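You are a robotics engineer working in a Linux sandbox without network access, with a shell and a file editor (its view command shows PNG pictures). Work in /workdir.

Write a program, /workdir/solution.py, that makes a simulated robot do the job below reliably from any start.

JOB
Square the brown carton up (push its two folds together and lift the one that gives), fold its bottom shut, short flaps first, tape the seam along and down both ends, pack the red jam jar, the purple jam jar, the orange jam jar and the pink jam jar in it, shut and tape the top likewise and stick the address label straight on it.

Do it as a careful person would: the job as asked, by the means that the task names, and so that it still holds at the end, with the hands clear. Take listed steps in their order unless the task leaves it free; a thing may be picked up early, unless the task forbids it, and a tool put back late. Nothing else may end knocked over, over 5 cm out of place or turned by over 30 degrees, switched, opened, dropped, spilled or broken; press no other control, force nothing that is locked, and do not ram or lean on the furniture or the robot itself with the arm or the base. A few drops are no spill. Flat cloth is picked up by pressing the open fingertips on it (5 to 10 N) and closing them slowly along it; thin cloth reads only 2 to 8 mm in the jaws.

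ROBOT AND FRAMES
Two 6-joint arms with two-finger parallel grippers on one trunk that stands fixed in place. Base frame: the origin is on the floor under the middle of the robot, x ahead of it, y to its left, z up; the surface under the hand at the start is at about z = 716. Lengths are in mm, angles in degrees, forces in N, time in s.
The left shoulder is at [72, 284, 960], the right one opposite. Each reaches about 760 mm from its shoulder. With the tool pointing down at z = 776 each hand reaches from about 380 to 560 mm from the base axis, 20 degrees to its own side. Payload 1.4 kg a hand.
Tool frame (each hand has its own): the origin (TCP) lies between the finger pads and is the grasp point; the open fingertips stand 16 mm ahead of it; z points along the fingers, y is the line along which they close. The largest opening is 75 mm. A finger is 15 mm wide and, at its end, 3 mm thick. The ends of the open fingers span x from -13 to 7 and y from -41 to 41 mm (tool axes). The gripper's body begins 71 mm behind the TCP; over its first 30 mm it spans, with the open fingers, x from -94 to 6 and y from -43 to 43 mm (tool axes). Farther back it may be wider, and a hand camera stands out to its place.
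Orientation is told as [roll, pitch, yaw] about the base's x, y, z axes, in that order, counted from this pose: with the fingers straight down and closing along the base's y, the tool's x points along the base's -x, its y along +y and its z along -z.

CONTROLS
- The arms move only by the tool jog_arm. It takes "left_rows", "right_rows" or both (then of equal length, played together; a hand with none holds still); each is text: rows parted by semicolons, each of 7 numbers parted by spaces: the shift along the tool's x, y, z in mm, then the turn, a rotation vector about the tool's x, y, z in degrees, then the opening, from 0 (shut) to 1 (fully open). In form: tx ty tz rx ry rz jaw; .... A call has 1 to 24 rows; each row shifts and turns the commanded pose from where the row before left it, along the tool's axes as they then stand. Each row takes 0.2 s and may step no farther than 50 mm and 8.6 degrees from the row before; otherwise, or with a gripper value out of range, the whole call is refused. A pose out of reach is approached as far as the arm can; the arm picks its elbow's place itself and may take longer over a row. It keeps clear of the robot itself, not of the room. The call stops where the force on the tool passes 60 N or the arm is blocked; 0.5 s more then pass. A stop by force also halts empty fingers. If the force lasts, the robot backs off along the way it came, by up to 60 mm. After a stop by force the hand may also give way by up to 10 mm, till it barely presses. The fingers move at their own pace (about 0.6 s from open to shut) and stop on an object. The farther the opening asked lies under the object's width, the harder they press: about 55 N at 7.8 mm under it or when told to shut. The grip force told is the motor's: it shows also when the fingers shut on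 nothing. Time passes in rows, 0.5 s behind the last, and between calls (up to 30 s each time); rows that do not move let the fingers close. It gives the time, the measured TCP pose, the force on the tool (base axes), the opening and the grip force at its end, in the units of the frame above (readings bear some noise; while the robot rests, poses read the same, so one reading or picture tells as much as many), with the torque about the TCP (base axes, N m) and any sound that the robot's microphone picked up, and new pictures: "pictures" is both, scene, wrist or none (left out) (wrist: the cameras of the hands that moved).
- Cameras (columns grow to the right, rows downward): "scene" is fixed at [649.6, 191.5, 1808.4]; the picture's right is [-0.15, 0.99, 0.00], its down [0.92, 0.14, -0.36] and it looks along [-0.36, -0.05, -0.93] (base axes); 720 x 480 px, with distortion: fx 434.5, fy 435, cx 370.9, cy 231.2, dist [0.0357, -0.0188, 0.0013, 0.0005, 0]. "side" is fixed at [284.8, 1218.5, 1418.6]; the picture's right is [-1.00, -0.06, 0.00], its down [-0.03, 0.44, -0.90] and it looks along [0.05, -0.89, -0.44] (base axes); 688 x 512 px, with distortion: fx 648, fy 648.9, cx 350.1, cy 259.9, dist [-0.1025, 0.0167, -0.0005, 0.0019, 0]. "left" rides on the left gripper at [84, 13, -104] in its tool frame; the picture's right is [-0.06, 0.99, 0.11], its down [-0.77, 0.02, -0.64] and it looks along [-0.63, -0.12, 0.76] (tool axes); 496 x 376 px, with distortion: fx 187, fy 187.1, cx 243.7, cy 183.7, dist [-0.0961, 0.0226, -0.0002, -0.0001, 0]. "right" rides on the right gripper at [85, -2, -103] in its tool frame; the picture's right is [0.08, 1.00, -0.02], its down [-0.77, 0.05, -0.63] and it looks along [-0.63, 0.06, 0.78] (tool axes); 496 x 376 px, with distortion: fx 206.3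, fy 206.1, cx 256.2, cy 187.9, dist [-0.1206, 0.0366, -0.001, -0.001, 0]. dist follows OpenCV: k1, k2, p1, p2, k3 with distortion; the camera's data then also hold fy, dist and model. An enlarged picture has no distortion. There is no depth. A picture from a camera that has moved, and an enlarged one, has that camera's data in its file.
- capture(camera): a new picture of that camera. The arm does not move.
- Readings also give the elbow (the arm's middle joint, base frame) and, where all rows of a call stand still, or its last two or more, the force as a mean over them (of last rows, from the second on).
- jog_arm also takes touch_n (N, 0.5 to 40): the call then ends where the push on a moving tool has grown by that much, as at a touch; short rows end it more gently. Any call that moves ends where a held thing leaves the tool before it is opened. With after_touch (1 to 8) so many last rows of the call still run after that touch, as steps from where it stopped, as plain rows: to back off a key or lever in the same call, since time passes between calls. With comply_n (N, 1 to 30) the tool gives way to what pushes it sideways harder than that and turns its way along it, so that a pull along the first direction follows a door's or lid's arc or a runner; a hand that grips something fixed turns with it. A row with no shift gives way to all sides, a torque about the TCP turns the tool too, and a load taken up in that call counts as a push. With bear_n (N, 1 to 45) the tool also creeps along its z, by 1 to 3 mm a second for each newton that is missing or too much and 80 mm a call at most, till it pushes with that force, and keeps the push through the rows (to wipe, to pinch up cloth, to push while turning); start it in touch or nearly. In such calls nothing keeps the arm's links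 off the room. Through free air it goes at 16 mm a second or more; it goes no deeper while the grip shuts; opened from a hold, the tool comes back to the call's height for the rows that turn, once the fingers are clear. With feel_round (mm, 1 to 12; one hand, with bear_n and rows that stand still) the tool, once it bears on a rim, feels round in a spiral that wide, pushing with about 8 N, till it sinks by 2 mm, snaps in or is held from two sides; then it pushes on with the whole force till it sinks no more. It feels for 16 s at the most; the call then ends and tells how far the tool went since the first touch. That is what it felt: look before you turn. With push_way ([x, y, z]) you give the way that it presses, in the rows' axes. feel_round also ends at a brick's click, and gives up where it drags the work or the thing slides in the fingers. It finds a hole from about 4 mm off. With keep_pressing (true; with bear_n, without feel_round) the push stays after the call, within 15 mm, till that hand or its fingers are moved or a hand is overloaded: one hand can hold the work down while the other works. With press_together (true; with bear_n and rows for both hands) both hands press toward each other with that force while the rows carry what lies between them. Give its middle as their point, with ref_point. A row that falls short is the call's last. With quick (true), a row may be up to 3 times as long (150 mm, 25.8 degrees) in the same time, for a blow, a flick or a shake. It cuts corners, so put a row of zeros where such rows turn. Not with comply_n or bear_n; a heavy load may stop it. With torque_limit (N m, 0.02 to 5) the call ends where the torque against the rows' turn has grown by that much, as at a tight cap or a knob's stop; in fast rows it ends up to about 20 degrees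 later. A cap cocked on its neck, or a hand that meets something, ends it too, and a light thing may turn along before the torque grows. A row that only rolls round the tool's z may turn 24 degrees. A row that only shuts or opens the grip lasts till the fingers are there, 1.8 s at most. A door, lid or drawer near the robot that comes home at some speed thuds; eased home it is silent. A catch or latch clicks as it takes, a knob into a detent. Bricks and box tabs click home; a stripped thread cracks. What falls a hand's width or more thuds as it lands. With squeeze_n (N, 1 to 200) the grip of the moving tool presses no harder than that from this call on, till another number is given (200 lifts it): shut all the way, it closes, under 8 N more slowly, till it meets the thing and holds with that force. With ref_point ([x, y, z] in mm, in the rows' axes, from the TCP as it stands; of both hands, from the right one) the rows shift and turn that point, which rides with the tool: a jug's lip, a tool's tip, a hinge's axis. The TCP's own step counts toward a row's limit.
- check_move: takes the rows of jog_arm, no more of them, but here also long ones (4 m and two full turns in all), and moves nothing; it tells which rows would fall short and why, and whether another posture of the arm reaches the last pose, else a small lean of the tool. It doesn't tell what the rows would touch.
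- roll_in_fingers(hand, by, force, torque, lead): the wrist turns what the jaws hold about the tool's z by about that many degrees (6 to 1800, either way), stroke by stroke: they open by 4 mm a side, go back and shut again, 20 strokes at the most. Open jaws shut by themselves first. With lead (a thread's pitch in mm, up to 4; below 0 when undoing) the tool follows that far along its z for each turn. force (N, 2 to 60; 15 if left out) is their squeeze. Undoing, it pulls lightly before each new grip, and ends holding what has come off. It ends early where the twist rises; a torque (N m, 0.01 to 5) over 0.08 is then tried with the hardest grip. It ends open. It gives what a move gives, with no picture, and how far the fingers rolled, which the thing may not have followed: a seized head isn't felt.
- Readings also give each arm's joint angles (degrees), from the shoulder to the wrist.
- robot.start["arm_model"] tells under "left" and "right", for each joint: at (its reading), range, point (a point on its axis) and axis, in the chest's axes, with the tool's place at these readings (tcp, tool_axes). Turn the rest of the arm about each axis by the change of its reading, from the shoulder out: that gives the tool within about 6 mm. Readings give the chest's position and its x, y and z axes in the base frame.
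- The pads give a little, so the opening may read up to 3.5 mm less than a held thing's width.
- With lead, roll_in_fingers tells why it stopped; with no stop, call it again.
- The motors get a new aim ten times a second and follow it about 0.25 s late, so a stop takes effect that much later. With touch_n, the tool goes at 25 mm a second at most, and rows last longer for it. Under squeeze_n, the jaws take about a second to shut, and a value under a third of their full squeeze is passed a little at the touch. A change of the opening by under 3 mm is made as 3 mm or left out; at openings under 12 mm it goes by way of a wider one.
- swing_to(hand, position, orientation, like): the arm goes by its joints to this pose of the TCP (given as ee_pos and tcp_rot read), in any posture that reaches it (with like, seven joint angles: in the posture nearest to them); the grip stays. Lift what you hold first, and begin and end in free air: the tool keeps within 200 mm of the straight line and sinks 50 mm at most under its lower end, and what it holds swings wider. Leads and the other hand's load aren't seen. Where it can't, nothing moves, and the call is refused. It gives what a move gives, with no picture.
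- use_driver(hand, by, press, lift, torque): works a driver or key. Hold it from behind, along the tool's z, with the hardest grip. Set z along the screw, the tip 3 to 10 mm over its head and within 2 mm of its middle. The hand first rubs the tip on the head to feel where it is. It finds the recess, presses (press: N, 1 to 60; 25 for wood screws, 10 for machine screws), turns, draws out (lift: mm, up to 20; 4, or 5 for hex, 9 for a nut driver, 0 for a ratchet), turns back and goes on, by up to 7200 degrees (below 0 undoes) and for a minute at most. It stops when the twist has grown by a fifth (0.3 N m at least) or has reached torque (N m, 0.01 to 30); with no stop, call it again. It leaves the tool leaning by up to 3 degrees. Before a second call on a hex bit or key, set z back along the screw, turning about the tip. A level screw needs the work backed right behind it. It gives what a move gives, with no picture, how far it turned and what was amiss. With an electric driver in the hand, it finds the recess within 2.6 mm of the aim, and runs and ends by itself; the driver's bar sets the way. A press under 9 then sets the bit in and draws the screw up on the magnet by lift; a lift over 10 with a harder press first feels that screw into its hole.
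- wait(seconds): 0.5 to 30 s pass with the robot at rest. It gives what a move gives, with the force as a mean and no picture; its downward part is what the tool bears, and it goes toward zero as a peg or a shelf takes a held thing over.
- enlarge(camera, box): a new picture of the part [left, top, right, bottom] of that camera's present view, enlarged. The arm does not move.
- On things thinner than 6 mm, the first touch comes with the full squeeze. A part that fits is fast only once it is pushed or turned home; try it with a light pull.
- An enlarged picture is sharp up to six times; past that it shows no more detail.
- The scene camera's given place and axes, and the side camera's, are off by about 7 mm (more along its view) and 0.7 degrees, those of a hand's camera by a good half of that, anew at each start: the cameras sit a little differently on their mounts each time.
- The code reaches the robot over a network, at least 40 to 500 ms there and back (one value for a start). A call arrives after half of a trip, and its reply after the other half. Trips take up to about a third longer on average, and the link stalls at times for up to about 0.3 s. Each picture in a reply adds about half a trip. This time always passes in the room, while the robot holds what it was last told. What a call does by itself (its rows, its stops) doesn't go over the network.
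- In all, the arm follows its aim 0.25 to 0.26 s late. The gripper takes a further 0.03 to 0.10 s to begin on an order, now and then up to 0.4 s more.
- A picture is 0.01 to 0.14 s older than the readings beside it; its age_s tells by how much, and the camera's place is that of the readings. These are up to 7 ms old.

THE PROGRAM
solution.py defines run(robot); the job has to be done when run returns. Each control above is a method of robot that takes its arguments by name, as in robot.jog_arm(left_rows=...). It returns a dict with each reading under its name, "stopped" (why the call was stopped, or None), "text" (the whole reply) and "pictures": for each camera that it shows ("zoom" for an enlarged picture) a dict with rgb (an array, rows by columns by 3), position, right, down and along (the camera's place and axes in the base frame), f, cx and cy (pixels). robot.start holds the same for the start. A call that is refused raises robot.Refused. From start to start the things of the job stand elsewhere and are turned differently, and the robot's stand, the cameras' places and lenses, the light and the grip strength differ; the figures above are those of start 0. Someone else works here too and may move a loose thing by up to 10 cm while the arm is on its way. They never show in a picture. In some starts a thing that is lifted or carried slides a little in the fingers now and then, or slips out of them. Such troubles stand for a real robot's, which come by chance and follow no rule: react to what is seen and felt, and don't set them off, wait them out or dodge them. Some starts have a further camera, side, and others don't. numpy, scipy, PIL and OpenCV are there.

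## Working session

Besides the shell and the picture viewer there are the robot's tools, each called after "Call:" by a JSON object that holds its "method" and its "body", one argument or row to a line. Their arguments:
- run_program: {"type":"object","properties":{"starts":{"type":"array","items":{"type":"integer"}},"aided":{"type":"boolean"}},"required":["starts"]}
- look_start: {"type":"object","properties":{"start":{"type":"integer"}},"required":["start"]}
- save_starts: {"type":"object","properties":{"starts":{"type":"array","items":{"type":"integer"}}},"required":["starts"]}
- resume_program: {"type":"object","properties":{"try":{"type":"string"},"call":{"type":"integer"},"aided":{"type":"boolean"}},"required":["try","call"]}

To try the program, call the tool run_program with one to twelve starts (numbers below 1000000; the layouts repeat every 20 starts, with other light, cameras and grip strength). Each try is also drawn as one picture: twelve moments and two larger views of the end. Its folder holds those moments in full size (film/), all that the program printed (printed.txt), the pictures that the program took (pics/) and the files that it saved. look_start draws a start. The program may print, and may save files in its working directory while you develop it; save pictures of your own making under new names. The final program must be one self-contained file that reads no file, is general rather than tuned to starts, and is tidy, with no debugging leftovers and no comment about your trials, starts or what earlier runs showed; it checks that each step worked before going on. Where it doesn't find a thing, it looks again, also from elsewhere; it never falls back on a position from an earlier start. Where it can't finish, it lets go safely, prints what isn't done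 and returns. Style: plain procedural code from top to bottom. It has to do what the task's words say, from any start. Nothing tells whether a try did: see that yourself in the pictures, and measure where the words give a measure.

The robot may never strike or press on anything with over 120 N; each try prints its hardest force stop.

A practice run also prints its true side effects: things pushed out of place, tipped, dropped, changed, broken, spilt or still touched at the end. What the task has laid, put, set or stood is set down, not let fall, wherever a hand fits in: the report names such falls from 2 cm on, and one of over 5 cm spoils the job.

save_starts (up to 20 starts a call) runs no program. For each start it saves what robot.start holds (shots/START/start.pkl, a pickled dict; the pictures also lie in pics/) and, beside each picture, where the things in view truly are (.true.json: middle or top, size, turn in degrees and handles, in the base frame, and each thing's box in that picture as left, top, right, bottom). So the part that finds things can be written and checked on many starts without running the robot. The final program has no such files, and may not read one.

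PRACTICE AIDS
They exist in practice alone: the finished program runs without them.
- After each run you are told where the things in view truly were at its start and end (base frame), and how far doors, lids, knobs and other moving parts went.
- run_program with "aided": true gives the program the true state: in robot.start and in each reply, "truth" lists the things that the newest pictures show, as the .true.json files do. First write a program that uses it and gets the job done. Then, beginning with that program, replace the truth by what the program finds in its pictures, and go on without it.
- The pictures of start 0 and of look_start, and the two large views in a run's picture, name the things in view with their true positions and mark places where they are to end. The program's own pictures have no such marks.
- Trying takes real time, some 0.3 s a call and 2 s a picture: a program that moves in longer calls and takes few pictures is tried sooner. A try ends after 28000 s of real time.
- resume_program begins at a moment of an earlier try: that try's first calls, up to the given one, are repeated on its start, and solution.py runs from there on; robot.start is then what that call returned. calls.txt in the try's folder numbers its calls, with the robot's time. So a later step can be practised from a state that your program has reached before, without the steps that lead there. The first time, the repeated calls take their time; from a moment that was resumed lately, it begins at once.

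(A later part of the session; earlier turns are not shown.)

```bash
cd /workdir && cat src/i_pack.py src/j_label.py src/k_job.py
```

```text
# ---------------------------------------------------------------- packing the jars

JAMS = {"red": (1.05, 0.2, -0.8), "purple": (0.4, -0.1, -0.9), "orange": (0.7, 0.85, -0.4), "pink": (0.85, -0.1, -0.3)}
SLOTS = {"red": (46, 36), "purple": (46, -36), "orange": (-46, 36), "pink": (-46, -36)}
ON_LID = vec(-2, 0, -3)


def jam_samples(view, lids, lid):
    """The colours that a picture shows of a jar's side, between its lid and its paper band."""
    toward = atan(*(view["eye"] - lid[:3])[1::-1]) + np.linspace(-45, 45, 9)
    points = lid[:3] + lid[3] * np.array([(1.08 * cos(angle), 1.08 * sin(angle), -down) for angle in toward for down in (0.75, 0.9, 1.05)])
    nearer = jar_boxes([one for one in lids if norm(one[:3] - view["eye"]) < norm(lid[:3] - view["eye"])])
    seen = in_sight(view, points) & ~pierced(view, points, joined(disc(lid[:3] - 10 * UP, lid[3] + 3), *[slab(*box) for box in nearer]))
    return sample(view["hues"], project(view, points[None]))[0][seen]


def first_jar(robot, lids, colours):
    """The lid of the jar with the first of the colours."""
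    views = []
    for count in (3, 6) if len(lids) > 1 else ():
        for q in survey_postures(robot, "right", np.array(lids)[:, :3] - 20 * UP, (0.5, 0.7), 260, count):
            swing(robot, right=(*forward("right", q), 0.0))
            views.append(look(robot, "right"))
        samples = [np.vstack([jam_samples(view, lids, lid) for view in views]) for lid in lids]
        if min(map(len, samples)) >= 12:
            seen, known = np.array([np.median(some, axis=0) for some in samples]), np.array([JAMS[colour] for colour in colours])
            log("jams", *[fm(lid[:2]) + fm(x * 100) + str(len(k)) for lid, x, k in zip(lids, seen, samples)], fm(sorted((seen[list(order)] * known).sum() for order in itertools.permutations(range(len(lids))))[-2:], 2))  #DEV
            return lids[max(itertools.permutations(range(len(lids))), key=lambda order: (seen[list(order)] * known).sum())[0]]
    if len(lids) > 1:
        raise Trouble("the jams' colours cannot be seen")
    return lids[0]


def jar_grasp(lid):
    """The tool's axes for taking a jar by its lid, as upright as the reach and the neighbours allow."""
    def merit(option):
        R = about(2, option[0]) @ about(1, option[1]) @ about(0, option[2]) @ DOWN_POSE
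        least = ease([hold("right", lid[:3] + UP * rise, R, 1.0, at=ON_LID) for rise in (0, 28)], ())
        return min(least, 16) + min(least, 24) / 4 - norm(option[1:]) / 2 - abs(wrap(option[0])) / 100, R

    best = max(grid(np.arange(-180, 180, 12), (0, 5, -5, 10, -10, 16, -16), (0, 6, -6)), key=lambda option: merit(option)[0])
    log("grasp", fm(best), "%.0f" % merit(best)[0])  #DEV
    return merit(best)[1]


def take_jar(robot, colours):
    """Takes the jar of the first of the colours that are left, and gives its height."""
    for _ in range(4):
        lids = see_jars(robot, overview(robot), len(colours))
        lid = first_jar(robot, lids, colours)
        others = jar_boxes([one for one in lids if one is not lid])
        S["things"]["jars"] = others
        R = jar_grasp(lid)
        S["things"]["jars"] = jar_boxes(lids)
        swing(robot, watching("left", carton_frame()[0], 40), tip("right", lid[:3] + 55 * UP, R, 1.0))
        again = find_lids(look(robot, "right"), lid, 45, lid[2] - S["table"], lid[3] + np.arange(-0.5, 2.1, 0.5))
        if again and norm(again[0][:2] - lid[:2]) < 25:
            break
    else:
        raise Trouble("the jar does not stay in its place")
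    # The hand's camera judges best across its view.
    lid[:2] += (R @ ((again[0] - lid)[:3] @ R * (0.5, 1, 0)))[:2]
    height, around = JAR_SHAPE * lid[3], [hold("right", lid[:3], R, 1.0, at=ON_LID)]
    home_in(robot, ROOM, shifted(around, 28 * UP))
    work(robot, ROOM, around, step=8)
    grip(robot, right=0.0)
    peek_jars(robot, "gripped")  #DEV
    if abs(opening("right") - 2 * lid[3]) > 7:
        raise Trouble("the jar was missed")
    S["things"]["jars"] = others
    take_up(ROOM, [hold("right", lid[:3], R, at=ON_LID)], np.array([(*ON_LID - down * R[2], lid[3] + 4) for down in (22, height - 22)]), 1.4, -30 * R[2])
    work(robot, ROOM, [hold("right", lid[:3] + UP * rise, R, at=ON_LID) for rise in (28, 98)])
    return ON_LID - height * R[2]


def pack_jar(robot, colour):
    foot = take_jar(robot, list(JAMS)[list(JAMS).index(colour):])
    x, y = SLOTS[colour]

    def lowered(height, jaw=0.0):
        return [hold("right", vec(x, y, height + 2 * CARD - ON_BOTTOM), axes(-UP, y * Y), jaw, at=foot)]

    def locate(robot):
        return see_standing(robot, ("left",), free=())

    frame = approach(robot, locate(robot), lowered(192), locate)
    home_in(robot, frame, lowered(188))
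    home_in(robot, frame, sum(map(lowered, np.linspace(165, 45, 5)), []), step=12)
    work(robot, frame, lowered(20), lowered(-2), step=8)
    peek_jars(robot, "in", frame)  #DEV
    if opening("right") < 35:
        raise Trouble("the jar was lost")
    let_loose("right")
    work(robot, frame, lowered(0))
    jaw = (opening("right") + 14) / 75
    grip(robot, right=jaw)
    work(robot, frame, *[lowered(height, jaw) for height in np.linspace(25, 160, 6)], step=15)
    peek_jars(robot, "out", frame)  #DEV
    lid = frame[0] + frame[1] @ vec(x, y, 0), 30, norm(foot - ON_LID) + 2 * CARD
    search(robot, "packed jar", lambda _, view: find_lids(view, *lid, clearness=0.38) or None, "right", look(robot, "right"))


# ---------------------------------------------------------------- the label

# The label's frame lies at its middle, with x from its free end into the feeder.

def label_pinch(bearing, side, tilt, jaw):
    """The left hand's fingers over and under the label's free end, which they bend up by a tilt."""
    way, bend = vec(cos(bearing), sin(bearing), 0), about(1, tilt)
    point = bend @ vec(-20 - 9 * abs(way[1]), -18 * way[1], 0) - 19 * X
    return [hold("left", point, bend @ axes(way, side * np.cross(way, UP)), jaw, at=vec(-3, 0, 14))]


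def label_taking(bearing, side, tilt):
    """The pinch as it comes to the label, as its lower finger lifts the label's end, and as it peels the label off."""
    below = 38 * vec(cos(tilt) - 1, 0, -sin(tilt)) + 37 * vec(sin(tilt), 0, cos(tilt)) - 10 * UP
    lifting = [shifted(label_pinch(bearing, side, tilt, 0.3 + 0.7 * part), part * below)[0] for part in np.linspace(1, 0, 11)]
    peeling = [shifted(label_pinch(bearing, side, max(tilt, least), 0.0), vec(x, 0, z))[0] for x, z, least in ((4, 40, 30), (22, 118, 45))]
    return shifted(lifting[:1], vec(-8, 0, 15), 30) + shifted(lifting[:1], -8 * X, 25) + lifting + peeling


def label_laying(bearing, side, tilt):
    """The pinch as it comes down with the label's hanging end first, and as it leaves."""
    pinch, freed = (label_pinch(bearing, side, tilt, jaw) for jaw in (0.0, 0.15))
    landing = [shifted(pinch, vec(x, 0, z))[0] for x, z in ((35, 105), (35, 62), (13, 38), (1, 14), (-4, -2))]
    return landing + shifted(freed, 7 * UP, 30) + shifted(freed, 70 * UP, 35)


def label_presser(x, force):
    """The right hand's fingertips on the label, told in the carton's axes."""
    return [hold("right", vec(x, 30, ON_BOTTOM), lean(vec(0.6, 1, 0), 35, -X), 0.0, -UP * force)]


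def label_spot(end):
    """Where the label goes, with its free end toward the robot (1) or away from it (-1)."""
    middle, A = carton_frame()
    return middle + A @ vec(0, 32, ON_BOTTOM), A * (end, end, 1)


def see_label(robot):
    S["label"] = search(robot, "label", find_label, "left")
    S["things"]["feeder"] = feeder_boxes(S["label"])
    return lying(S["label"], FEEDER_HEIGHT)


def label_grasp():
    """The holds for taking and for laying the label that leave most room, and which way round it is laid."""
    def taking(bearing, side, tilt):
        holds = label_taking(bearing, side, tilt)
        return min(ease(moved(lying(S["label"], FEEDER_HEIGHT), holds), ("feeder",)), 20) - tilt / 4, holds, tilt

    def laying(bearing, side, tilt, end):
        holds = label_laying(bearing, side, tilt)
        pair = moved(label_spot(end), holds[-2:-1]) + moved(carton_frame(), label_presser(30 * end, 0))
        gap = balls_gap(*[balls(hand, joints(hand, point - R @ at, R)) for hand, point, R, _, _, at in pair])
        return min(ease(moved(label_spot(end), holds)), gap - 10, 20) - tilt / 4, holds, end, tilt

    options = [(max((taking(*grasp, tilt) for tilt in range(14, 70, 6)), key=lambda one: one[0]),
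                max((laying(*grasp, *way) for way in grid((34, 42, 50, 58), (1, -1))), key=lambda one: one[0]), grasp)
               for grasp in grid(np.arange(-60, 70, 10), (1, -1))]
    take, lay, grasp = max(options, key=lambda option: option[0][0] + option[1][0] - abs(option[2][0]) / 15)
    log("label grasp", fm(grasp), "take %d: %.0f" % (take[2], take[0] + take[2] / 4), "lay", fm(lay[2:]), "%.0f" % (lay[0] + lay[3] / 4))  #DEV
    return take[1], *lay[1:3]


def check_label(robot):
    view, (middle, A) = overview(robot), see_standing(robot, (), HANDS)
    peek_label(robot, "done", (middle, A))  #DEV
    place = search(robot, "label", lambda robot, view: find_label(robot, view, 2 * ON_BOTTOM, middle), "left", view)
    corners = (placed(place, grid((-57, 57), (-38, 38), [0], [0]))[:, :3] - middle) @ A
    if (np.abs(corners) > HALF_BULK).any() or abs(wrap(place[2] - S["carton"][YAW], 180)) > 8:
        raise Trouble("the label is not straight on the carton")


def stick_label(robot):
    """Peels the label off by its free end, lays it along the seam and dabs it down."""
    watch_carton(robot)
    see_standing(robot)
    overview(robot)
    frame = see_label(robot)
    taking, laying, end = label_grasp()
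    frame = approach(robot, frame, taking[:1], see_label)
    home_in(robot, frame, taking[1:2])
    work(robot, frame, taking[2:3], step=8)
    peek_label(robot, "under")  #DEV
    work(robot, frame, taking[3:-2], step=8)
    peek_label(robot, "lifted")  #DEV
    grip(robot, 0.0)
    peek_label(robot, "shut")  #DEV
    work(robot, frame, taking[-2:], step=5)
    peek_label(robot, "up")  #DEV
    _, _, R, *_, at = laying[0]
    take_up(frame, laying[-3:-2], np.array([(*at + middle @ R, 45) for middle in (vec(20, 0, -20), vec(40, 0, -55))]))
    frame = approach(robot, label_spot(end), laying[:1], lambda robot: see_standing(robot, ()) and label_spot(end))
    missed = find_label(robot, look(robot, "scene"))
    if missed is not None and norm((missed - S["label"])[:2]) < 40:
        let_loose("left")
        raise Trouble("the label was missed")
    home_in(robot, frame, laying[:1])
    peek_label(robot, "over", frame)  #DEV
    work(robot, frame, laying[1:-2], step=6)
    let_loose("left")
    peek_label(robot, "laid", frame)  #DEV
    reach(robot, carton_frame(), shifted(label_presser(30 * end, 0), 50 * UP))
    work(robot, carton_frame(), label_presser(30 * end, 0), label_presser(30 * end, 6), step=8)
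    grip(robot, 0.15)
    work(robot, frame, laying[-2:], step=6)
    peek_label(robot, "back", frame)  #DEV
    swing(robot, aside("left"))
    work(robot, carton_frame(), label_presser(30 * end, 0), shifted(label_presser(30 * end, 0), 20 * UP), step=8)
    for x in end * vec(50, 10, -15, -35, -50):
        hover = shifted(label_presser(x, 0), 20 * UP)
        work(robot, carton_frame(), hover, label_presser(x, 0), label_presser(x, 6), label_presser(x, 0), hover, step=8)
    work(robot, carton_frame(), shifted(hover, 50 * UP))
    check_label(robot)


# ---------------------------------------------------------------- the job

def look_round(robot):
    """Finds all things, and chooses where the carton is to stand and the gun to lie in the meantime."""
    get_to_know_arms(robot)
    take_stock(robot)
    note_carton(S["carton"])
    S["spot"], most = work_spot()
    log("spot", fm(S["spot"]), round(most))  #DEV
    S["park"], most = gun_park()
    log("park", fm(S["park"]), round(most))  #DEV
    S["gun's home"] = S["gun"] + min(short_of_room(S["gun"]), 35) * X


def ready_gun(robot):
    """Lays the gun out of the work's way, and so that it can be taken for taping."""
    take_gun(robot, False)
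    lay_gun(robot, False, S["park"])


def shut_and_tape(robot):
    tried = flap(ALL).max() > 15
    if tried:
        see_flaps(robot)
    set_right(robot)
    if tried and flap([FAR, NEAR]).min() < 8 and flap([LEFT, RIGHT]).min() > -20:
        spread_long_flaps(robot)
    fold_flaps(robot)
    tape_seam(robot)
    if not is_shut(robot):
        raise Trouble("the flaps are not shut")


def return_gun(robot):
    take_gun(robot, False)
    lay_gun(robot, False, S["gun's home"])


def clear_hand(robot, hand):
    """Eases the hands off what they press on. Then one of them puts back what it carries and draws away."""
    move(robot, *[(*pose(one), None) for one in HANDS], or_less=True)
    if S["load"][hand][1].any() and opening(hand) < 8:
        let_loose(hand)
    if hand in S["taken"]:
        work(robot, ROOM, [hold(hand, fingertip(hand) + 60 * UP, pose(hand)[1])], or_less=True)
        reach(robot, ROOM, shifted(S["taken"][hand], 40 * UP), step=22)
        work(robot, ROOM, S["taken"][hand], step=8, or_less=True)
        let_loose(hand)
    free = [hold(hand, fingertip(hand), pose(hand)[1], min(opening(hand) / 75 + 0.25, 1.0))]
    out = max(35 - box_gap(balls(hand, posture(hand)), *beam(hand)), 0) * X
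    work(robot, ROOM, free, free, free, shifted(free, out + 40 * UP, 30), shifted(free, out + 100 * UP, 30), or_less=True)


def let_go(robot):
    for hand in sorted(HANDS, key=lambda hand: hand in S["taken"]):
        for _ in range(2):
            try:
                clear_hand(robot, hand)
                break
            except (Trouble, robot.Refused) as trouble:
                print("The %s hand could not be cleared: %s." % (hand, trouble))


STEPS = [("find the things", look_round),
         ("lay the tape gun ready", ready_gun),
         ("square the carton up", square_up),
         ("stand the carton up", stand_up),
         ("shut and tape the bottom", shut_and_tape),
         ("turn the carton over", turn_over),
         ("set the carton straight", set_right),
         *[("pack the %s jam jar" % colour, lambda robot, colour=colour: pack_jar(robot, colour)) for colour in JAMS],
         ("shut and tape the top", shut_and_tape),
         ("put the tape gun back", return_gun),
         ("stick the label on", stick_label)]


def run(robot):
    robot = begin(robot)  #DEV
    wake(robot)
    for k, (name, step) in enumerate(STEPS):
        log("=====", k, name, round(time.time() - DEV["t0"]))  #DEV
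        for _ in range(4):
            try:
                step(robot)
                break
            except (Trouble, robot.Refused) as trouble:
                print("Could not %s: %s." % (name, trouble))
                log("TROUBLE", trouble, where(trouble))  #DEV
                let_go(robot)
        else:
            return print("Not done: %s." % ", ".join(name for name, _ in STEPS[k:]))
    print("The carton is packed, taped and labelled.")
    log("===== ALL DONE", round(time.time() - DEV["t0"]))  #DEV
```

Call:
{"method": "run_program", "body": {
  "starts": [100,62,64,65,67,69,93,75,76,79,83,81],
  "aided": true
}}

```text
start 100: the program ran to its end; ended at 1398 s after 695 calls; force stops 0; side effects: none; picture: runs/093_start100/film.png
truly, at the start (base frame, mm): brown carton middle [369.0, 43.0, 718.0], turned -121.0 degrees; jam jar middle [200.0, -473.0, 756.0], turned 165.0 degrees; brown carton inside top [333.0, 65.0, 794.0], turned -121.0 degrees; jam jar middle [276.0, -470.0, 756.0], turned 31.0 degrees; jam jar middle [204.0, -359.0, 756.0], turned -46.0 degrees; jam jar middle [298.0, -369.0, 756.0], turned 140.0 degrees; address label middle [305.0, 418.0, 791.0], turned -88.0 degrees; brown carton back bottom flap middle [218.0, -41.0, 727.0], turned to 0.0 degrees (shut 90.0, open 0.0); brown carton back wall middle [292.0, -85.0, 727.0], turned to 178.0 degrees (shut 90.0, open 0.0); brown carton front bottom flap middle [295.0, 88.0, 718.0], turned to 0.0 degrees (shut 90.0, open 0.0); brown carton left bottom flap middle [311.0, 107.0, 724.0], turned to 0.0 degrees (shut 90.0, open 0.0); brown carton right bottom flap middle [208.0, -64.0, 720.0], turned to -0.0 degrees (shut 90.0, open 0.0); brown carton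 left wall middle [382.0, 65.0, 724.0], turned to 2.0 degrees (shut 90.0, open 0.0); brown carton right wall middle [279.0, -107.0, 720.0], turned to 2.0 degrees (shut 90.0, open 0.0); brown carton back top flap middle [366.0, -129.0, 727.0], turned to 0.0 degrees (shut 90.0, open 0.0); brown carton front top flap middle [443.0, -1.0, 718.0], turned to 0.0 degrees (shut 90.0, open 0.0)
truly, at the end (base frame, mm): brown carton middle [457.0, -54.0, 766.0], turned -144.0 degrees; jam jar middle [427.0, 62.0, 759.0], turned 110.0 degrees; brown carton inside top [412.0, 8.0, 724.0], turned -144.0 degrees; jam jar middle [464.0, 6.0, 759.0], turned 157.0 degrees; jam jar middle [357.0, 3.0, 759.0], turned -100.0 degrees; jam jar middle [392.0, -47.0, 759.0], turned -58.0 degrees; address label middle [390.0, 32.0, 816.0], turned 126.0 degrees; hand towel middle [186.0, -833.0, 877.0], its own corners [[44.0, -1067.0, 877.0], [343.0, -1050.0, 877.0], [322.0, -608.0, 877.0], [24.0, -625.0, 877.0]], 100% lying open; soap bar drawer middle [213.0, -768.0, 771.0], slid to 0.0 (shut 0.0, open 270.0); jar tray middle [259.0, -417.0, 721.0], turned 173.0 degrees; label feeder middle [331.0, 419.0, 753.0], turned -88.0 degrees
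truly, parts that move: brown carton back bottom flap turns from 90 (shut) to 0 (open) degrees: 0 at the start, -77.5 to 90.3 on the way, 90 at the end; brown carton back wall turns from 90 (shut) to 0 (open) degrees: 178 at the start, 45 to 178 on the way, 90.3 at the end; brown carton front bottom flap turns from 90 (shut) to 0 (open) degrees: 0 at the start, -0.5 to 90.3 on the way, 90 at the end; brown carton left bottom flap turns from 90 (shut) to 0 (open) degrees: 0 at the start, -3.4 to 97.8 on the way, 89.7 at the end; brown carton right bottom flap turns from 90 (shut) to 0 (open) degrees: -0 at the start, -0.1 to 97.9 on the way, 89.7 at the end; brown carton left wall turns from 90 (shut) to 0 (open) degrees: 2 at the start, 2 to 135 on the way, 89.7 at the end; brown carton right wall turns from 90 (shut) to 0 (open) degrees: 2 at the start, 2 to 135 on the way, 89.7 at the end; brown carton back top flap turns from 90 (shut) to 0 (open) degrees: 0 at the start, -9.7 to 90.3 on the way, 90.2 at the end
Could not pack the orange jam jar: row 1 (row 1: the arm would meet the robot's body; short by 32.0 mm and 5.0 degrees).
The carton is packed, taped and labelled.

start 62: the program ran to its end; ended at 1414 s after 793 calls; force stops 0; side effects: none; picture: runs/093_start62/film.png
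truly, at the start (base frame, mm): jam jar middle [361.0, -297.0, 760.0], turned 146.0 degrees; brown carton inside top [461.0, 131.0, 797.0], turned -116.0 degrees; jam jar middle [409.0, -232.0, 760.0], turned 15.0 degrees; jam jar middle [455.0, -356.0, 760.0], turned -19.0 degrees; jam jar middle [480.0, -281.0, 760.0], turned 119.0 degrees; address label middle [549.0, 507.0, 793.0], turned -115.0 degrees; hand towel middle [296.0, -746.0, 879.0], its own corners [[135.0, -967.0, 879.0], [434.0, -975.0, 879.0], [450.0, -533.0, 879.0], [151.0, -525.0, 879.0]], 100% lying open; soap bar drawer middle [329.0, -684.0, 774.0], slid to 0.0 (shut 0.0, open 270.0); jar tray middle [424.0, -307.0, 724.0], turned 54.0 degrees; label feeder middle [572.0, 495.0, 756.0], turned -115.0 degrees; red tape gun middle [530.0, 320.0, 747.0], turned 0.0 degrees; brown carton left bottom flap middle [436.0, 171.0, 727.0], turned to 0.0 degrees (shut 90.0, open 0.0); brown carton front bottom flap middle [422.0, 150.0, 720.0], turned to 0.0 degrees (shut 90.0, open 0.0)
truly, at the end (base frame, mm): brown carton middle [404.0, 78.0, 768.0], turned 37.0 degrees; jam jar middle [463.0, 71.0, 762.0], turned 102.0 degrees; brown carton inside top [450.0, 17.0, 726.0], turned 37.0 degrees; jam jar middle [502.0, 15.0, 762.0], turned 142.0 degrees; jam jar middle [390.0, 17.0, 762.0], turned -99.0 degrees; jam jar middle [433.0, -41.0, 762.0], turned -113.0 degrees; address label middle [430.0, 37.0, 818.0], turned 127.0 degrees; hand towel middle [296.0, -746.0, 879.0], its own corners [[135.0, -967.0, 879.0], [434.0, -975.0, 879.0], [450.0, -533.0, 879.0], [151.0, -525.0, 879.0]], 100% lying open; soap bar drawer middle [329.0, -684.0, 774.0], slid to 0.0 (shut 0.0, open 270.0)
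truly, parts that move: soap bar drawer slides from 0 (shut) to 270 (open) mm: 0 at the start, 0 to 0 on the way, 0 at the end; brown carton left bottom flap turns from 90 (shut) to 0 (open) degrees: 0 at the start, 0 to 100.5 on the way, 89.7 at the end; brown carton front bottom flap turns from 90 (shut) to 0 (open) degrees: 0 at the start, -0.1 to 90.3 on the way, 90 at the end; moth block drawer slides from 0 (shut) to 270 (open) mm: 0 at the start, 0 to 0 on the way, 0 at the end; brown carton left wall turns from 90 (shut) to 0 (open) degrees: 2 at the start, 2 to 92.5 on the way, 91.7 at the end; brown carton left top flap turns from 90 (shut) to 0 (open) degrees: 0 at the start, -4.4 to 98.5 on the way, 89.9 at the end; brown carton front top flap turns from 90 (shut) to 0 (open) degrees: 0 at the start, 0 to 90.3 on the way, 90.2 at the end; brown carton back wall turns from 90 (shut) to 0 (open) degrees: 178 at the start, 45 to 178 on the way, 88.3 at the end
Could not pack the red jam jar: stopped in row 7 (right hand): the held thing left the tool; the commanded pose is now the measured one.
Could not pack the orange jam jar: stopped in row 9 (right hand): the held thing left the tool; the commanded pose is now the measured one.
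Could not shut and tape the top: the flaps are not shut.
Could not put the tape gun back: stopped in row 6 (left hand): the held thing left the tool; the commanded pose is now the measured one.
The carton is packed, taped and labelled.

start 64: the program ran to its end; ended at 1197 s after 638 calls; force stops 0; side effects: none; picture: runs/093_start64/film.png
truly, at the start (base frame, mm): brown carton middle [321.0, 45.0, 730.0], turned -89.0 degrees; jam jar middle [297.0, -417.0, 769.0], turned 116.0 degrees; brown carton inside top [279.0, 45.0, 807.0], turned -89.0 degrees; jam jar middle [307.0, -343.0, 769.0], turned 126.0 degrees; jam jar middle [227.0, -348.0, 769.0], turned 51.0 degrees; jam jar middle [229.0, -415.0, 769.0], turned 14.0 degrees; address label middle [430.0, 412.0, 804.0], turned -97.0 degrees; jar tray middle [274.0, -385.0, 734.0], turned 174.0 degrees; brown carton front bottom flap middle [235.0, 45.0, 730.0], turned to 0.0 degrees (shut 90.0, open 0.0); brown carton left bottom flap middle [239.0, 70.0, 737.0], turned to 0.0 degrees (shut 90.0, open 0.0); brown carton left wall middle [321.0, 71.0, 737.0], turned to 2.0 degrees (shut 90.0, open 0.0); brown carton back bottom flap middle [236.0, -105.0, 739.0], turned to 0.0 degrees (shut 90.0, open 0.0); brown carton back wall middle [323.0, -104.0, 739.0], turned to 178.0 degrees (shut 90.0, open 0.0); brown carton right bottom flap middle [241.0, -130.0, 733.0], turned to -0.0 degrees (shut 90.0, open 0.0); brown carton right wall middle [323.0, -130.0, 733.0], turned to 2.0 degrees (shut 90.0, open 0.0); brown carton left top flap middle [403.0, 71.0, 737.0], turned to 0.0 degrees (shut 90.0, open 0.0)
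truly, at the end (base frame, mm): brown carton middle [446.0, -98.0, 778.0], turned -147.0 degrees; jam jar middle [423.0, 23.0, 771.0], turned 109.0 degrees; brown carton inside top [403.0, -34.0, 736.0], turned -147.0 degrees; jam jar middle [460.0, -36.0, 771.0], turned -111.0 degrees; jam jar middle [345.0, -26.0, 771.0], turned -68.0 degrees; jam jar middle [385.0, -87.0, 771.0], turned 113.0 degrees; address label middle [384.0, -7.0, 828.0], turned 123.0 degrees; hand towel middle [151.0, -811.0, 889.0], its own corners [[-7.0, -1034.0, 889.0], [292.0, -1039.0, 889.0], [303.0, -596.0, 889.0], [4.0, -591.0, 889.0]], 100% lying open; soap bar drawer middle [183.0, -748.0, 784.0], slid to 0.0 (shut 0.0, open 270.0); jar tray middle [274.0, -385.0, 734.0], turned 174.0 degrees
truly, parts that move: brown carton front bottom flap turns from 90 (shut) to 0 (open) degrees: 0 at the start, -0.1 to 90.7 on the way, 90 at the end; brown carton left bottom flap turns from 90 (shut) to 0 (open) degrees: 0 at the start, -2.8 to 99.2 on the way, 89.7 at the end; brown carton left wall turns from 90 (shut) to 0 (open) degrees: 2 at the start, 2 to 135 on the way, 90.8 at the end; brown carton back bottom flap turns from 90 (shut) to 0 (open) degrees: 0 at the start, -65.5 to 90.3 on the way, 90 at the end; brown carton back wall turns from 90 (shut) to 0 (open) degrees: 178 at the start, 45 to 178 on the way, 89.2 at the end; brown carton right bottom flap turns from 90 (shut) to 0 (open) degrees: -0 at the start, -0.3 to 99.4 on the way, 89.7 at the end; brown carton right wall turns from 90 (shut) to 0 (open) degrees: 2 at the start, 2 to 135 on the way, 90.8 at the end; brown carton left top flap turns from 90 (shut) to 0 (open) degrees: 0 at the start, -1.8 to 100.6 on the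 way, 89.9 at the end
The carton is packed, taped and labelled.

start 65: the program ran to its end; ended at 1143 s after 638 calls; force stops 0; side effects: none; picture: runs/093_start65/film.png
truly, at the start (base frame, mm): brown carton middle [459.0, 174.0, 725.0], turned -98.0 degrees; jam jar middle [581.0, -218.0, 764.0], turned -60.0 degrees; brown carton inside top [417.0, 180.0, 802.0], turned -98.0 degrees; jam jar middle [536.0, -168.0, 764.0], turned -53.0 degrees; jam jar middle [513.0, -286.0, 764.0], turned 50.0 degrees; jam jar middle [462.0, -207.0, 764.0], turned 3.0 degrees; address label middle [463.0, 517.0, 799.0], turned -89.0 degrees; brown carton left bottom flap middle [381.0, 211.0, 732.0], turned to 0.0 degrees (shut 90.0, open 0.0); brown carton front bottom flap middle [373.0, 186.0, 725.0], turned to 0.0 degrees (shut 90.0, open 0.0); brown carton left wall middle [462.0, 199.0, 732.0], turned to 2.0 degrees (shut 90.0, open 0.0); brown carton back bottom flap middle [352.0, 38.0, 735.0], turned to 0.0 degrees (shut 90.0, open 0.0); hand towel middle [322.0, -706.0, 884.0], its own corners [[182.0, -941.0, 885.0], [480.0, -922.0, 885.0], [456.0, -480.0, 885.0], [158.0, -499.0, 885.0]], 100% lying open; brown carton right bottom flap middle [352.0, 13.0, 728.0], turned to -0.0 degrees (shut 90.0, open 0.0); brown carton back wall middle [437.0, 26.0, 735.0], turned to 178.0 degrees (shut 90.0, open 0.0); red tape gun middle [461.0, 365.0, 753.0], turned 1.0 degrees; brown carton left top flap middle [544.0, 187.0, 732.0], turned to 0.0 degrees (shut 90.0, open 0.0)
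truly, at the end (base frame, mm): brown carton middle [375.0, 67.0, 774.0], turned 40.0 degrees; jam jar middle [431.0, 64.0, 766.0], turned 128.0 degrees; brown carton inside top [424.0, 8.0, 731.0], turned 40.0 degrees; jam jar middle [479.0, 7.0, 766.0], turned 4.0 degrees; jam jar middle [364.0, 8.0, 766.0], turned 4.0 degrees; jam jar middle [409.0, -46.0, 766.0], turned 134.0 degrees; address label middle [401.0, 28.0, 824.0], turned 130.0 degrees; hand towel middle [322.0, -706.0, 884.0], its own corners [[182.0, -941.0, 885.0], [480.0, -922.0, 885.0], [456.0, -480.0, 885.0], [158.0, -499.0, 885.0]], 100% lying open; soap bar drawer middle [349.0, -641.0, 779.0], slid to 0.0 (shut 0.0, open 270.0)
truly, parts that move: brown carton left bottom flap turns from 90 (shut) to 0 (open) degrees: 0 at the start, 0 to 97.7 on the way, 89.7 at the end; brown carton front bottom flap turns from 90 (shut) to 0 (open) degrees: 0 at the start, -0.1 to 90.3 on the way, 90 at the end; brown carton left wall turns from 90 (shut) to 0 (open) degrees: 2 at the start, 2 to 98.1 on the way, 91.6 at the end; brown carton back bottom flap turns from 90 (shut) to 0 (open) degrees: 0 at the start, -62.4 to 90.3 on the way, 90 at the end; brown carton right bottom flap turns from 90 (shut) to 0 (open) degrees: -0 at the start, -2.2 to 97.1 on the way, 89.7 at the end; brown carton back wall turns from 90 (shut) to 0 (open) degrees: 178 at the start, 45 to 178 on the way, 88.4 at the end; brown carton left top flap turns from 90 (shut) to 0 (open) degrees: 0 at the start, -2.8 to 101.1 on the way, 89.9 at the end; soap bar drawer slides from 0 (shut) to 270 (open) mm: 0 at the start, 0 to 0 on the way, 0 at the end
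The carton is packed, taped and labelled.

start 67: the program ran to its end; ended at 1260 s after 748 calls; force stops 1, the hardest at 64 N; side effects: none; picture: runs/093_start67/film.png
truly, at the start (base frame, mm): brown carton middle [425.0, -54.0, 725.0], turned -115.0 degrees; jam jar middle [414.0, -411.0, 763.0], turned 178.0 degrees; brown carton inside top [387.0, -36.0, 802.0], turned -115.0 degrees; jam jar middle [430.0, -516.0, 763.0], turned -149.0 degrees; jam jar middle [326.0, -513.0, 763.0], turned 113.0 degrees; jam jar middle [331.0, -434.0, 763.0], turned -36.0 degrees; address label middle [481.0, 346.0, 799.0], turned -104.0 degrees; hand towel middle [174.0, -869.0, 884.0], its own corners [[5.0, -1082.0, 884.0], [303.0, -1104.0, 884.0], [338.0, -663.0, 884.0], [40.0, -641.0, 884.0]], 100% lying open; soap bar drawer middle [210.0, -808.0, 779.0], slid to 0.0 (shut 0.0, open 270.0); label feeder middle [506.0, 340.0, 761.0], turned -104.0 degrees; red tape gun middle [456.0, 195.0, 752.0], turned -5.0 degrees; jar tray middle [375.0, -462.0, 729.0], turned 176.0 degrees; brown carton left bottom flap middle [361.0, 4.0, 732.0], turned to 0.0 degrees (shut 90.0, open 0.0); brown carton front bottom flap middle [347.0, -17.0, 725.0], turned to 0.0 degrees (shut 90.0, open 0.0); moth block drawer middle [532.0, -845.0, 779.0], slid to 0.0 (shut 0.0, open 270.0)
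truly, at the end (base frame, mm): brown carton middle [458.0, -104.0, 773.0], turned -166.0 degrees; jam jar middle [477.0, 17.0, 765.0], turned 101.0 degrees; brown carton inside top [440.0, -30.0, 731.0], turned -166.0 degrees; jam jar middle [492.0, -50.0, 765.0], turned -47.0 degrees; jam jar middle [386.0, 7.0, 765.0], turned 84.0 degrees; jam jar middle [403.0, -60.0, 765.0], turned 64.0 degrees; address label middle [481.0, 346.0, 799.0], turned -104.0 degrees; brown carton back top flap middle [415.0, 48.0, 859.0], turned to -6.8 degrees (shut 90.0, open 0.0); brown carton front top flap middle [459.0, -107.0, 860.0], turned to -4.0 degrees (shut 90.0, open 0.0); brown carton right top flap middle [347.0, -52.0, 855.0], turned to 14.5 degrees (shut 90.0, open 0.0); brown carton back wall middle [416.0, 43.0, 773.0], turned to 92.6 degrees (shut 90.0, open 0.0); brown carton left top flap middle [505.0, -16.0, 837.0], turned to 59.2 degrees (shut 90.0, open 0.0); brown carton right wall middle [338.0, -54.0, 773.0], turned to 87.4 degrees (shut 90.0, open 0.0); brown carton back bottom flap middle [425.0, 6.0, 725.0], turned to 90.0 degrees (shut 90.0, open 0.0); brown carton left wall middle [536.0, -7.0, 773.0], turned to 87.4 degrees (shut 90.0, open 0.0); brown carton front bottom flap middle [449.0, -67.0, 725.0], turned to 90.0 degrees (shut 90.0, open 0.0)
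truly, parts that move: soap bar drawer slides from 0 (shut) to 270 (open) mm: 0 at the start, 0 to 0 on the way, 0 at the end; brown carton left bottom flap turns from 90 (shut) to 0 (open) degrees: 0 at the start, -3.1 to 100.3 on the way, 89.7 at the end; brown carton front bottom flap turns from 90 (shut) to 0 (open) degrees: 0 at the start, -5.2 to 90.3 on the way, 90 at the end; moth block drawer slides from 0 (shut) to 270 (open) mm: 0 at the start, 0 to 0 on the way, 0 at the end; brown carton right top flap turns from 90 (shut) to 0 (open) degrees: -0 at the start, -8.2 to 34.8 on the way, 14.5 at the end; brown carton back top flap turns from 90 (shut) to 0 (open) degrees: 0 at the start, -20.7 to 18.7 on the way, -6.8 at the end; brown carton right wall turns from 90 (shut) to 0 (open) degrees: 2 at the start, 2 to 135 on the way, 87.4 at the end; brown carton left wall turns from 90 (shut) to 0 (open) degrees: 2 at the start, 2 to 135 on the way, 87.4 at the end
Could not shut and tape the bottom: the flap does not fold.
Could not shut and tape the bottom: the flap does not fold.
Could not shut and tape the top: the flap does not fold.
Could not shut and tape the top: stopped in row 4 (right hand): the force on the tool passed its limit at 64 N (the readings are from after the stop); the commanded pose is now the measured one.
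Could not shut and tape the top: the carton does not stand square.
Could not shut and tape the top: the carton does not stand square.
Not done: shut and tape the top, put the tape gun back, stick the label on.

start 69: the program ran to its end; ended at 1421 s after 707 calls; force stops 0; side effects: none; picture: runs/093_start69/film.png
truly, at the start (base frame, mm): brown carton middle [431.0, 82.0, 712.0], turned -81.0 degrees; jam jar middle [501.0, -255.0, 749.0], turned 113.0 degrees; brown carton inside top [389.0, 76.0, 789.0], turned -81.0 degrees; jam jar middle [495.0, -349.0, 749.0], turned -33.0 degrees; jam jar middle [587.0, -347.0, 749.0], turned -159.0 degrees; jam jar middle [579.0, -269.0, 749.0], turned -139.0 degrees; address label middle [482.0, 434.0, 785.0], turned -71.0 degrees; brown carton left bottom flap middle [345.0, 94.0, 718.0], turned to 0.0 degrees (shut 90.0, open 0.0); brown carton front bottom flap middle [346.0, 69.0, 712.0], turned to 0.0 degrees (shut 90.0, open 0.0); brown carton left wall middle [427.0, 107.0, 718.0], turned to 2.0 degrees (shut 90.0, open 0.0); hand towel middle [373.0, -804.0, 871.0], its own corners [[241.0, -1042.0, 871.0], [538.0, -1014.0, 871.0], [501.0, -574.0, 871.0], [203.0, -602.0, 871.0]], 100% lying open; soap bar drawer middle [398.0, -738.0, 766.0], slid to 0.0 (shut 0.0, open 270.0); brown carton back bottom flap middle [369.0, -79.0, 721.0], turned to 0.0 degrees (shut 90.0, open 0.0); brown carton left top flap middle [508.0, 120.0, 718.0], turned to 0.0 degrees (shut 90.0, open 0.0); brown carton back wall middle [454.0, -66.0, 721.0], turned to 178.0 degrees (shut 90.0, open 0.0); brown carton front top flap middle [516.0, 96.0, 712.0], turned to 0.0 degrees (shut 90.0, open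 0.0)
truly, at the end (base frame, mm): brown carton middle [389.0, 75.0, 760.0], turned 30.0 degrees; jam jar middle [449.0, 64.0, 751.0], turned 52.0 degrees; brown carton inside top [427.0, 9.0, 718.0], turned 30.0 degrees; jam jar middle [484.0, 0.0, 751.0], turned 87.0 degrees; jam jar middle [371.0, 17.0, 751.0], turned -98.0 degrees; jam jar middle [404.0, -41.0, 751.0], turned 87.0 degrees; address label middle [412.0, 34.0, 811.0], turned 119.0 degrees; hand towel middle [373.0, -804.0, 871.0], its own corners [[241.0, -1042.0, 871.0], [538.0, -1014.0, 871.0], [501.0, -574.0, 871.0], [203.0, -602.0, 871.0]], 100% lying open; soap bar drawer middle [398.0, -738.0, 766.0], slid to 0.0 (shut 0.0, open 270.0)
truly, parts that move: brown carton left bottom flap turns from 90 (shut) to 0 (open) degrees: 0 at the start, -0.5 to 100.3 on the way, 89.7 at the end; brown carton front bottom flap turns from 90 (shut) to 0 (open) degrees: 0 at the start, -0.1 to 90.3 on the way, 90 at the end; brown carton left wall turns from 90 (shut) to 0 (open) degrees: 2 at the start, 2 to 92.5 on the way, 89.2 at the end; soap bar drawer slides from 0 (shut) to 270 (open) mm: 0 at the start, 0 to 0 on the way, 0 at the end; brown carton back bottom flap turns from 90 (shut) to 0 (open) degrees: 0 at the start, -79.1 to 90.3 on the way, 90 at the end; brown carton left top flap turns from 90 (shut) to 0 (open) degrees: 0 at the start, -2.2 to 98.4 on the way, 89.8 at the end; brown carton back wall turns from 90 (shut) to 0 (open) degrees: 178 at the start, 45 to 178 on the way, 90.8 at the end; brown carton front top flap turns from 90 (shut) to 0 (open) degrees: 0 at the start, 0 to 90.3 on the way, 90.1 at the end
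Could not pack the pink jam jar: stopped in row 8 (right hand): the held thing left the tool; the commanded pose is now the measured one.
The carton is packed, taped and labelled.

start 93: the program ran to its end; ended at 1274 s after 634 calls; force stops 0; side effects: none; picture: runs/093_start93/film.png
truly, at the start (base frame, mm): jam jar middle [455.0, -335.0, 751.0], turned 73.0 degrees; brown carton inside top [295.0, 97.0, 790.0], turned -99.0 degrees; jam jar middle [413.0, -236.0, 751.0], turned 63.0 degrees; jam jar middle [391.0, -371.0, 751.0], turned 72.0 degrees; jam jar middle [347.0, -274.0, 751.0], turned -46.0 degrees; address label middle [362.0, 433.0, 787.0], turned -83.0 degrees; brown carton left wall middle [341.0, 115.0, 720.0], turned to 2.0 degrees (shut 90.0, open 0.0); brown carton left bottom flap middle [259.0, 129.0, 720.0], turned to 0.0 degrees (shut 90.0, open 0.0); brown carton front bottom flap middle [252.0, 104.0, 714.0], turned to 0.0 degrees (shut 90.0, open 0.0); brown carton left top flap middle [422.0, 102.0, 720.0], turned to 0.0 degrees (shut 90.0, open 0.0); brown carton back top flap middle [398.0, -71.0, 723.0], turned to 0.0 degrees (shut 90.0, open 0.0); brown carton front top flap middle [422.0, 77.0, 714.0], turned to 0.0 degrees (shut 90.0, open 0.0); brown carton back wall middle [313.0, -57.0, 723.0], turned to 178.0 degrees (shut 90.0, open 0.0); jar tray middle [402.0, -309.0, 718.0], turned 113.0 degrees; brown carton back bottom flap middle [228.0, -44.0, 723.0], turned to 0.0 degrees (shut 90.0, open 0.0); brown carton right bottom flap middle [227.0, -69.0, 716.0], turned to -0.0 degrees (shut 90.0, open 0.0)
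truly, at the end (base frame, mm): brown carton middle [447.0, -29.0, 762.0], turned -138.0 degrees; jam jar middle [408.0, 82.0, 753.0], turned 24.0 degrees; brown carton inside top [395.0, 28.0, 720.0], turned -138.0 degrees; jam jar middle [452.0, 35.0, 753.0], turned -170.0 degrees; jam jar middle [341.0, 23.0, 753.0], turned 23.0 degrees; jam jar middle [384.0, -25.0, 753.0], turned 87.0 degrees; address label middle [376.0, 53.0, 812.0], turned 132.0 degrees; hand towel middle [179.0, -790.0, 873.0], its own corners [[31.0, -1019.0, 873.0], [330.0, -1011.0, 873.0], [322.0, -569.0, 873.0], [23.0, -577.0, 873.0]], 100% lying open; soap bar drawer middle [209.0, -726.0, 767.0], slid to 0.0 (shut 0.0, open 270.0)
truly, parts that move: brown carton left wall turns from 90 (shut) to 0 (open) degrees: 2 at the start, 2 to 135 on the way, 91.4 at the end; brown carton left bottom flap turns from 90 (shut) to 0 (open) degrees: 0 at the start, -2.6 to 96.9 on the way, 89.7 at the end; brown carton front bottom flap turns from 90 (shut) to 0 (open) degrees: 0 at the start, -0.7 to 90.5 on the way, 90 at the end; brown carton left top flap turns from 90 (shut) to 0 (open) degrees: 0 at the start, -1.4 to 99.4 on the way, 89.9 at the end; brown carton back top flap turns from 90 (shut) to 0 (open) degrees: 0 at the start, -1.2 to 90.3 on the way, 90.2 at the end; brown carton front top flap turns from 90 (shut) to 0 (open) degrees: 0 at the start, -1.8 to 90.3 on the way, 90.2 at the end; brown carton back wall turns from 90 (shut) to 0 (open) degrees: 178 at the start, 45 to 178 on the way, 88.6 at the end; brown carton back bottom flap turns from 90 (shut) to 0 (open) degrees: 0 at the start, -65.9 to 90.3 on the way, 90 at the end
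The carton is packed, taped and labelled.

start 75: the program ran to its end; ended at 1197 s after 636 calls; force stops 0; side effects: none; picture: runs/093_start75/film.png
truly, at the start (base frame, mm): brown carton middle [504.0, 59.0, 712.0], turned -69.0 degrees; jam jar middle [512.0, -391.0, 751.0], turned 128.0 degrees; brown carton inside top [465.0, 44.0, 789.0], turned -69.0 degrees; jam jar middle [527.0, -306.0, 751.0], turned 171.0 degrees; jam jar middle [579.0, -408.0, 751.0], turned -90.0 degrees; jam jar middle [616.0, -310.0, 751.0], turned 141.0 degrees; address label middle [539.0, 456.0, 786.0], turned -97.0 degrees; hand towel middle [331.0, -786.0, 871.0], its own corners [[180.0, -1014.0, 871.0], [479.0, -1009.0, 871.0], [476.0, -567.0, 871.0], [177.0, -572.0, 871.0]], 100% lying open; soap bar drawer middle [361.0, -723.0, 766.0], slid to 0.0 (shut 0.0, open 270.0); red tape gun middle [488.0, 292.0, 739.0], turned -2.0 degrees; label feeder middle [565.0, 453.0, 748.0], turned -97.0 degrees
truly, at the end (base frame, mm): brown carton middle [497.0, -87.0, 760.0], turned -143.0 degrees; jam jar middle [471.0, 29.0, 754.0], turned 109.0 degrees; brown carton inside top [451.0, -26.0, 718.0], turned -143.0 degrees; jam jar middle [513.0, -27.0, 754.0], turned -51.0 degrees; jam jar middle [393.0, -23.0, 754.0], turned 111.0 degrees; jam jar middle [440.0, -75.0, 754.0], turned 151.0 degrees; address label middle [435.0, -4.0, 810.0], turned 126.0 degrees; hand towel middle [331.0, -786.0, 871.0], its own corners [[180.0, -1014.0, 871.0], [479.0, -1009.0, 871.0], [476.0, -567.0, 871.0], [177.0, -572.0, 871.0]], 100% lying open; soap bar drawer middle [361.0, -723.0, 766.0], slid to 0.0 (shut 0.0, open 270.0)
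truly, parts that move: soap bar drawer slides from 0 (shut) to 270 (open) mm: 0 at the start, 0 to 0 on the way, 0 at the end; brown carton left wall turns from 90 (shut) to 0 (open) degrees: 2 at the start, 2 to 106.4 on the way, 91.2 at the end; brown carton left bottom flap turns from 90 (shut) to 0 (open) degrees: 0 at the start, -2.8 to 101.9 on the way, 89.7 at the end; brown carton front bottom flap turns from 90 (shut) to 0 (open) degrees: 0 at the start, -0.1 to 90.3 on the way, 90 at the end; brown carton left top flap turns from 90 (shut) to 0 (open) degrees: 0 at the start, -1.8 to 100.2 on the way, 89.8 at the end; brown carton front top flap turns from 90 (shut) to 0 (open) degrees: 0 at the start, -2.3 to 90.7 on the way, 90.1 at the end; brown carton back bottom flap turns from 90 (shut) to 0 (open) degrees: 0 at the start, -71.6 to 90.3 on the way, 90 at the end; brown carton back wall turns from 90 (shut) to 0 (open) degrees: 178 at the start, 45 to 178 on the way, 88.8 at the end
The carton is packed, taped and labelled.

start 76: the program ran to its end; ended at 1051 s after 612 calls; force stops 0; side effects: none; picture: runs/093_start76/film.png
truly, at the start (base frame, mm): brown carton middle [426.0, -1.0, 713.0], turned -97.0 degrees; jam jar middle [434.0, -439.0, 752.0], turned -117.0 degrees; brown carton inside top [384.0, 4.0, 790.0], turned -97.0 degrees; jam jar middle [483.0, -496.0, 752.0], turned -125.0 degrees; jam jar middle [472.0, -367.0, 752.0], turned -178.0 degrees; jam jar middle [518.0, -426.0, 752.0], turned -24.0 degrees; address label middle [551.0, 404.0, 786.0], turned -108.0 degrees; label feeder middle [575.0, 396.0, 749.0], turned -108.0 degrees; red tape gun middle [468.0, 214.0, 740.0], turned 5.0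 degrees; hand towel middle [345.0, -856.0, 872.0], its own corners [[203.0, -1089.0, 872.0], [501.0, -1073.0, 872.0], [482.0, -631.0, 872.0], [184.0, -647.0, 872.0]], 100% lying open; soap bar drawer middle [373.0, -791.0, 767.0], slid to 0.0 (shut 0.0, open 270.0); piston middle [567.0, 425.0, 559.0], turned -89.0 degrees; jar tray middle [485.0, -426.0, 717.0], turned -134.0 degrees
truly, at the end (base frame, mm): brown carton middle [474.0, -102.0, 761.0], turned -142.0 degrees; jam jar middle [440.0, 15.0, 754.0], turned -110.0 degrees; brown carton inside top [426.0, -42.0, 719.0], turned -142.0 degrees; jam jar middle [482.0, -41.0, 754.0], turned -33.0 degrees; jam jar middle [369.0, -41.0, 754.0], turned 154.0 degrees; jam jar middle [414.0, -98.0, 754.0], turned 104.0 degrees; address label middle [407.0, -19.0, 811.0], turned 129.0 degrees; hand towel middle [345.0, -856.0, 872.0], its own corners [[203.0, -1089.0, 872.0], [501.0, -1073.0, 872.0], [482.0, -631.0, 872.0], [184.0, -647.0, 872.0]], 100% lying open; soap bar drawer middle [373.0, -791.0, 767.0], slid to 0.0 (shut 0.0, open 270.0)
truly, parts that move: soap bar drawer slides from 0 (shut) to 270 (open) mm: 0 at the start, 0 to 0 on the way, 0 at the end; brown carton left wall turns from 90 (shut) to 0 (open) degrees: 2 at the start, 2 to 135 on the way, 90.9 at the end; brown carton left bottom flap turns from 90 (shut) to 0 (open) degrees: 0 at the start, -2.7 to 101 on the way, 89.7 at the end; brown carton left top flap turns from 90 (shut) to 0 (open) degrees: 0 at the start, -1.9 to 100.7 on the way, 89.9 at the end; brown carton front bottom flap turns from 90 (shut) to 0 (open) degrees: 0 at the start, -0.1 to 90.3 on the way, 90 at the end; brown carton back top flap turns from 90 (shut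) to 0 (open) degrees: 0 at the start, -0.8 to 90.3 on the way, 90.2 at the end; brown carton front top flap turns from 90 (shut) to 0 (open) degrees: 0 at the start, -0.7 to 90.8 on the way, 90.2 at the end; brown carton right top flap turns from 90 (shut) to 0 (open) degrees: -0 at the start, -2.5 to 99.7 on the way, 89.9 at the end
The carton is packed, taped and labelled.

start 79: the program ran to its end; ended at 1149 s after 642 calls; force stops 0; side effects: none; picture: runs/093_start79/film.png
truly, at the start (base frame, mm): brown carton middle [441.0, 152.0, 726.0], turned -85.0 degrees; jam jar middle [397.0, -208.0, 762.0], turned -114.0 degrees; brown carton inside top [399.0, 149.0, 803.0], turned -85.0 degrees; jam jar middle [423.0, -276.0, 762.0], turned 78.0 degrees; jam jar middle [462.0, -184.0, 762.0], turned -109.0 degrees; jam jar middle [492.0, -284.0, 762.0], turned -29.0 degrees; address label middle [448.0, 555.0, 800.0], turned -91.0 degrees; brown carton left bottom flap middle [357.0, 171.0, 733.0], turned to 0.0 degrees (shut 90.0, open 0.0); brown carton front bottom flap middle [355.0, 145.0, 726.0], turned to 0.0 degrees (shut 90.0, open 0.0); brown carton left wall middle [439.0, 177.0, 733.0], turned to 2.0 degrees (shut 90.0, open 0.0); hand towel middle [390.0, -713.0, 885.0], its own corners [[259.0, -953.0, 885.0], [556.0, -923.0, 885.0], [516.0, -483.0, 885.0], [219.0, -512.0, 885.0]], 100% lying open; brown carton back bottom flap middle [367.0, -4.0, 735.0], turned to 0.0 degrees (shut 90.0, open 0.0); soap bar drawer middle [415.0, -647.0, 780.0], slid to 0.0 (shut 0.0, open 270.0); brown carton right bottom flap middle [373.0, -29.0, 729.0], turned to -0.0 degrees (shut 90.0, open 0.0); brown carton left top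 flap middle [522.0, 184.0, 733.0], turned to 0.0 degrees (shut 90.0, open 0.0); brown carton back wall middle [453.0, 3.0, 735.0], turned to 178.0 degrees (shut 90.0, open 0.0)
truly, at the end (base frame, mm): brown carton middle [401.0, 89.0, 774.0], turned 32.0 degrees; jam jar middle [461.0, 83.0, 764.0], turned 128.0 degrees; brown carton inside top [442.0, 24.0, 732.0], turned 32.0 degrees; jam jar middle [496.0, 18.0, 764.0], turned -160.0 degrees; jam jar middle [385.0, 35.0, 764.0], turned -167.0 degrees; jam jar middle [419.0, -28.0, 764.0], turned 91.0 degrees; address label middle [420.0, 43.0, 825.0], turned 122.0 degrees; hand towel middle [390.0, -713.0, 885.0], its own corners [[259.0, -953.0, 885.0], [556.0, -923.0, 885.0], [516.0, -483.0, 885.0], [219.0, -512.0, 885.0]], 100% lying open; soap bar drawer middle [415.0, -647.0, 780.0], slid to 0.0 (shut 0.0, open 270.0); label feeder middle [474.0, 554.0, 762.0], turned -91.0 degrees
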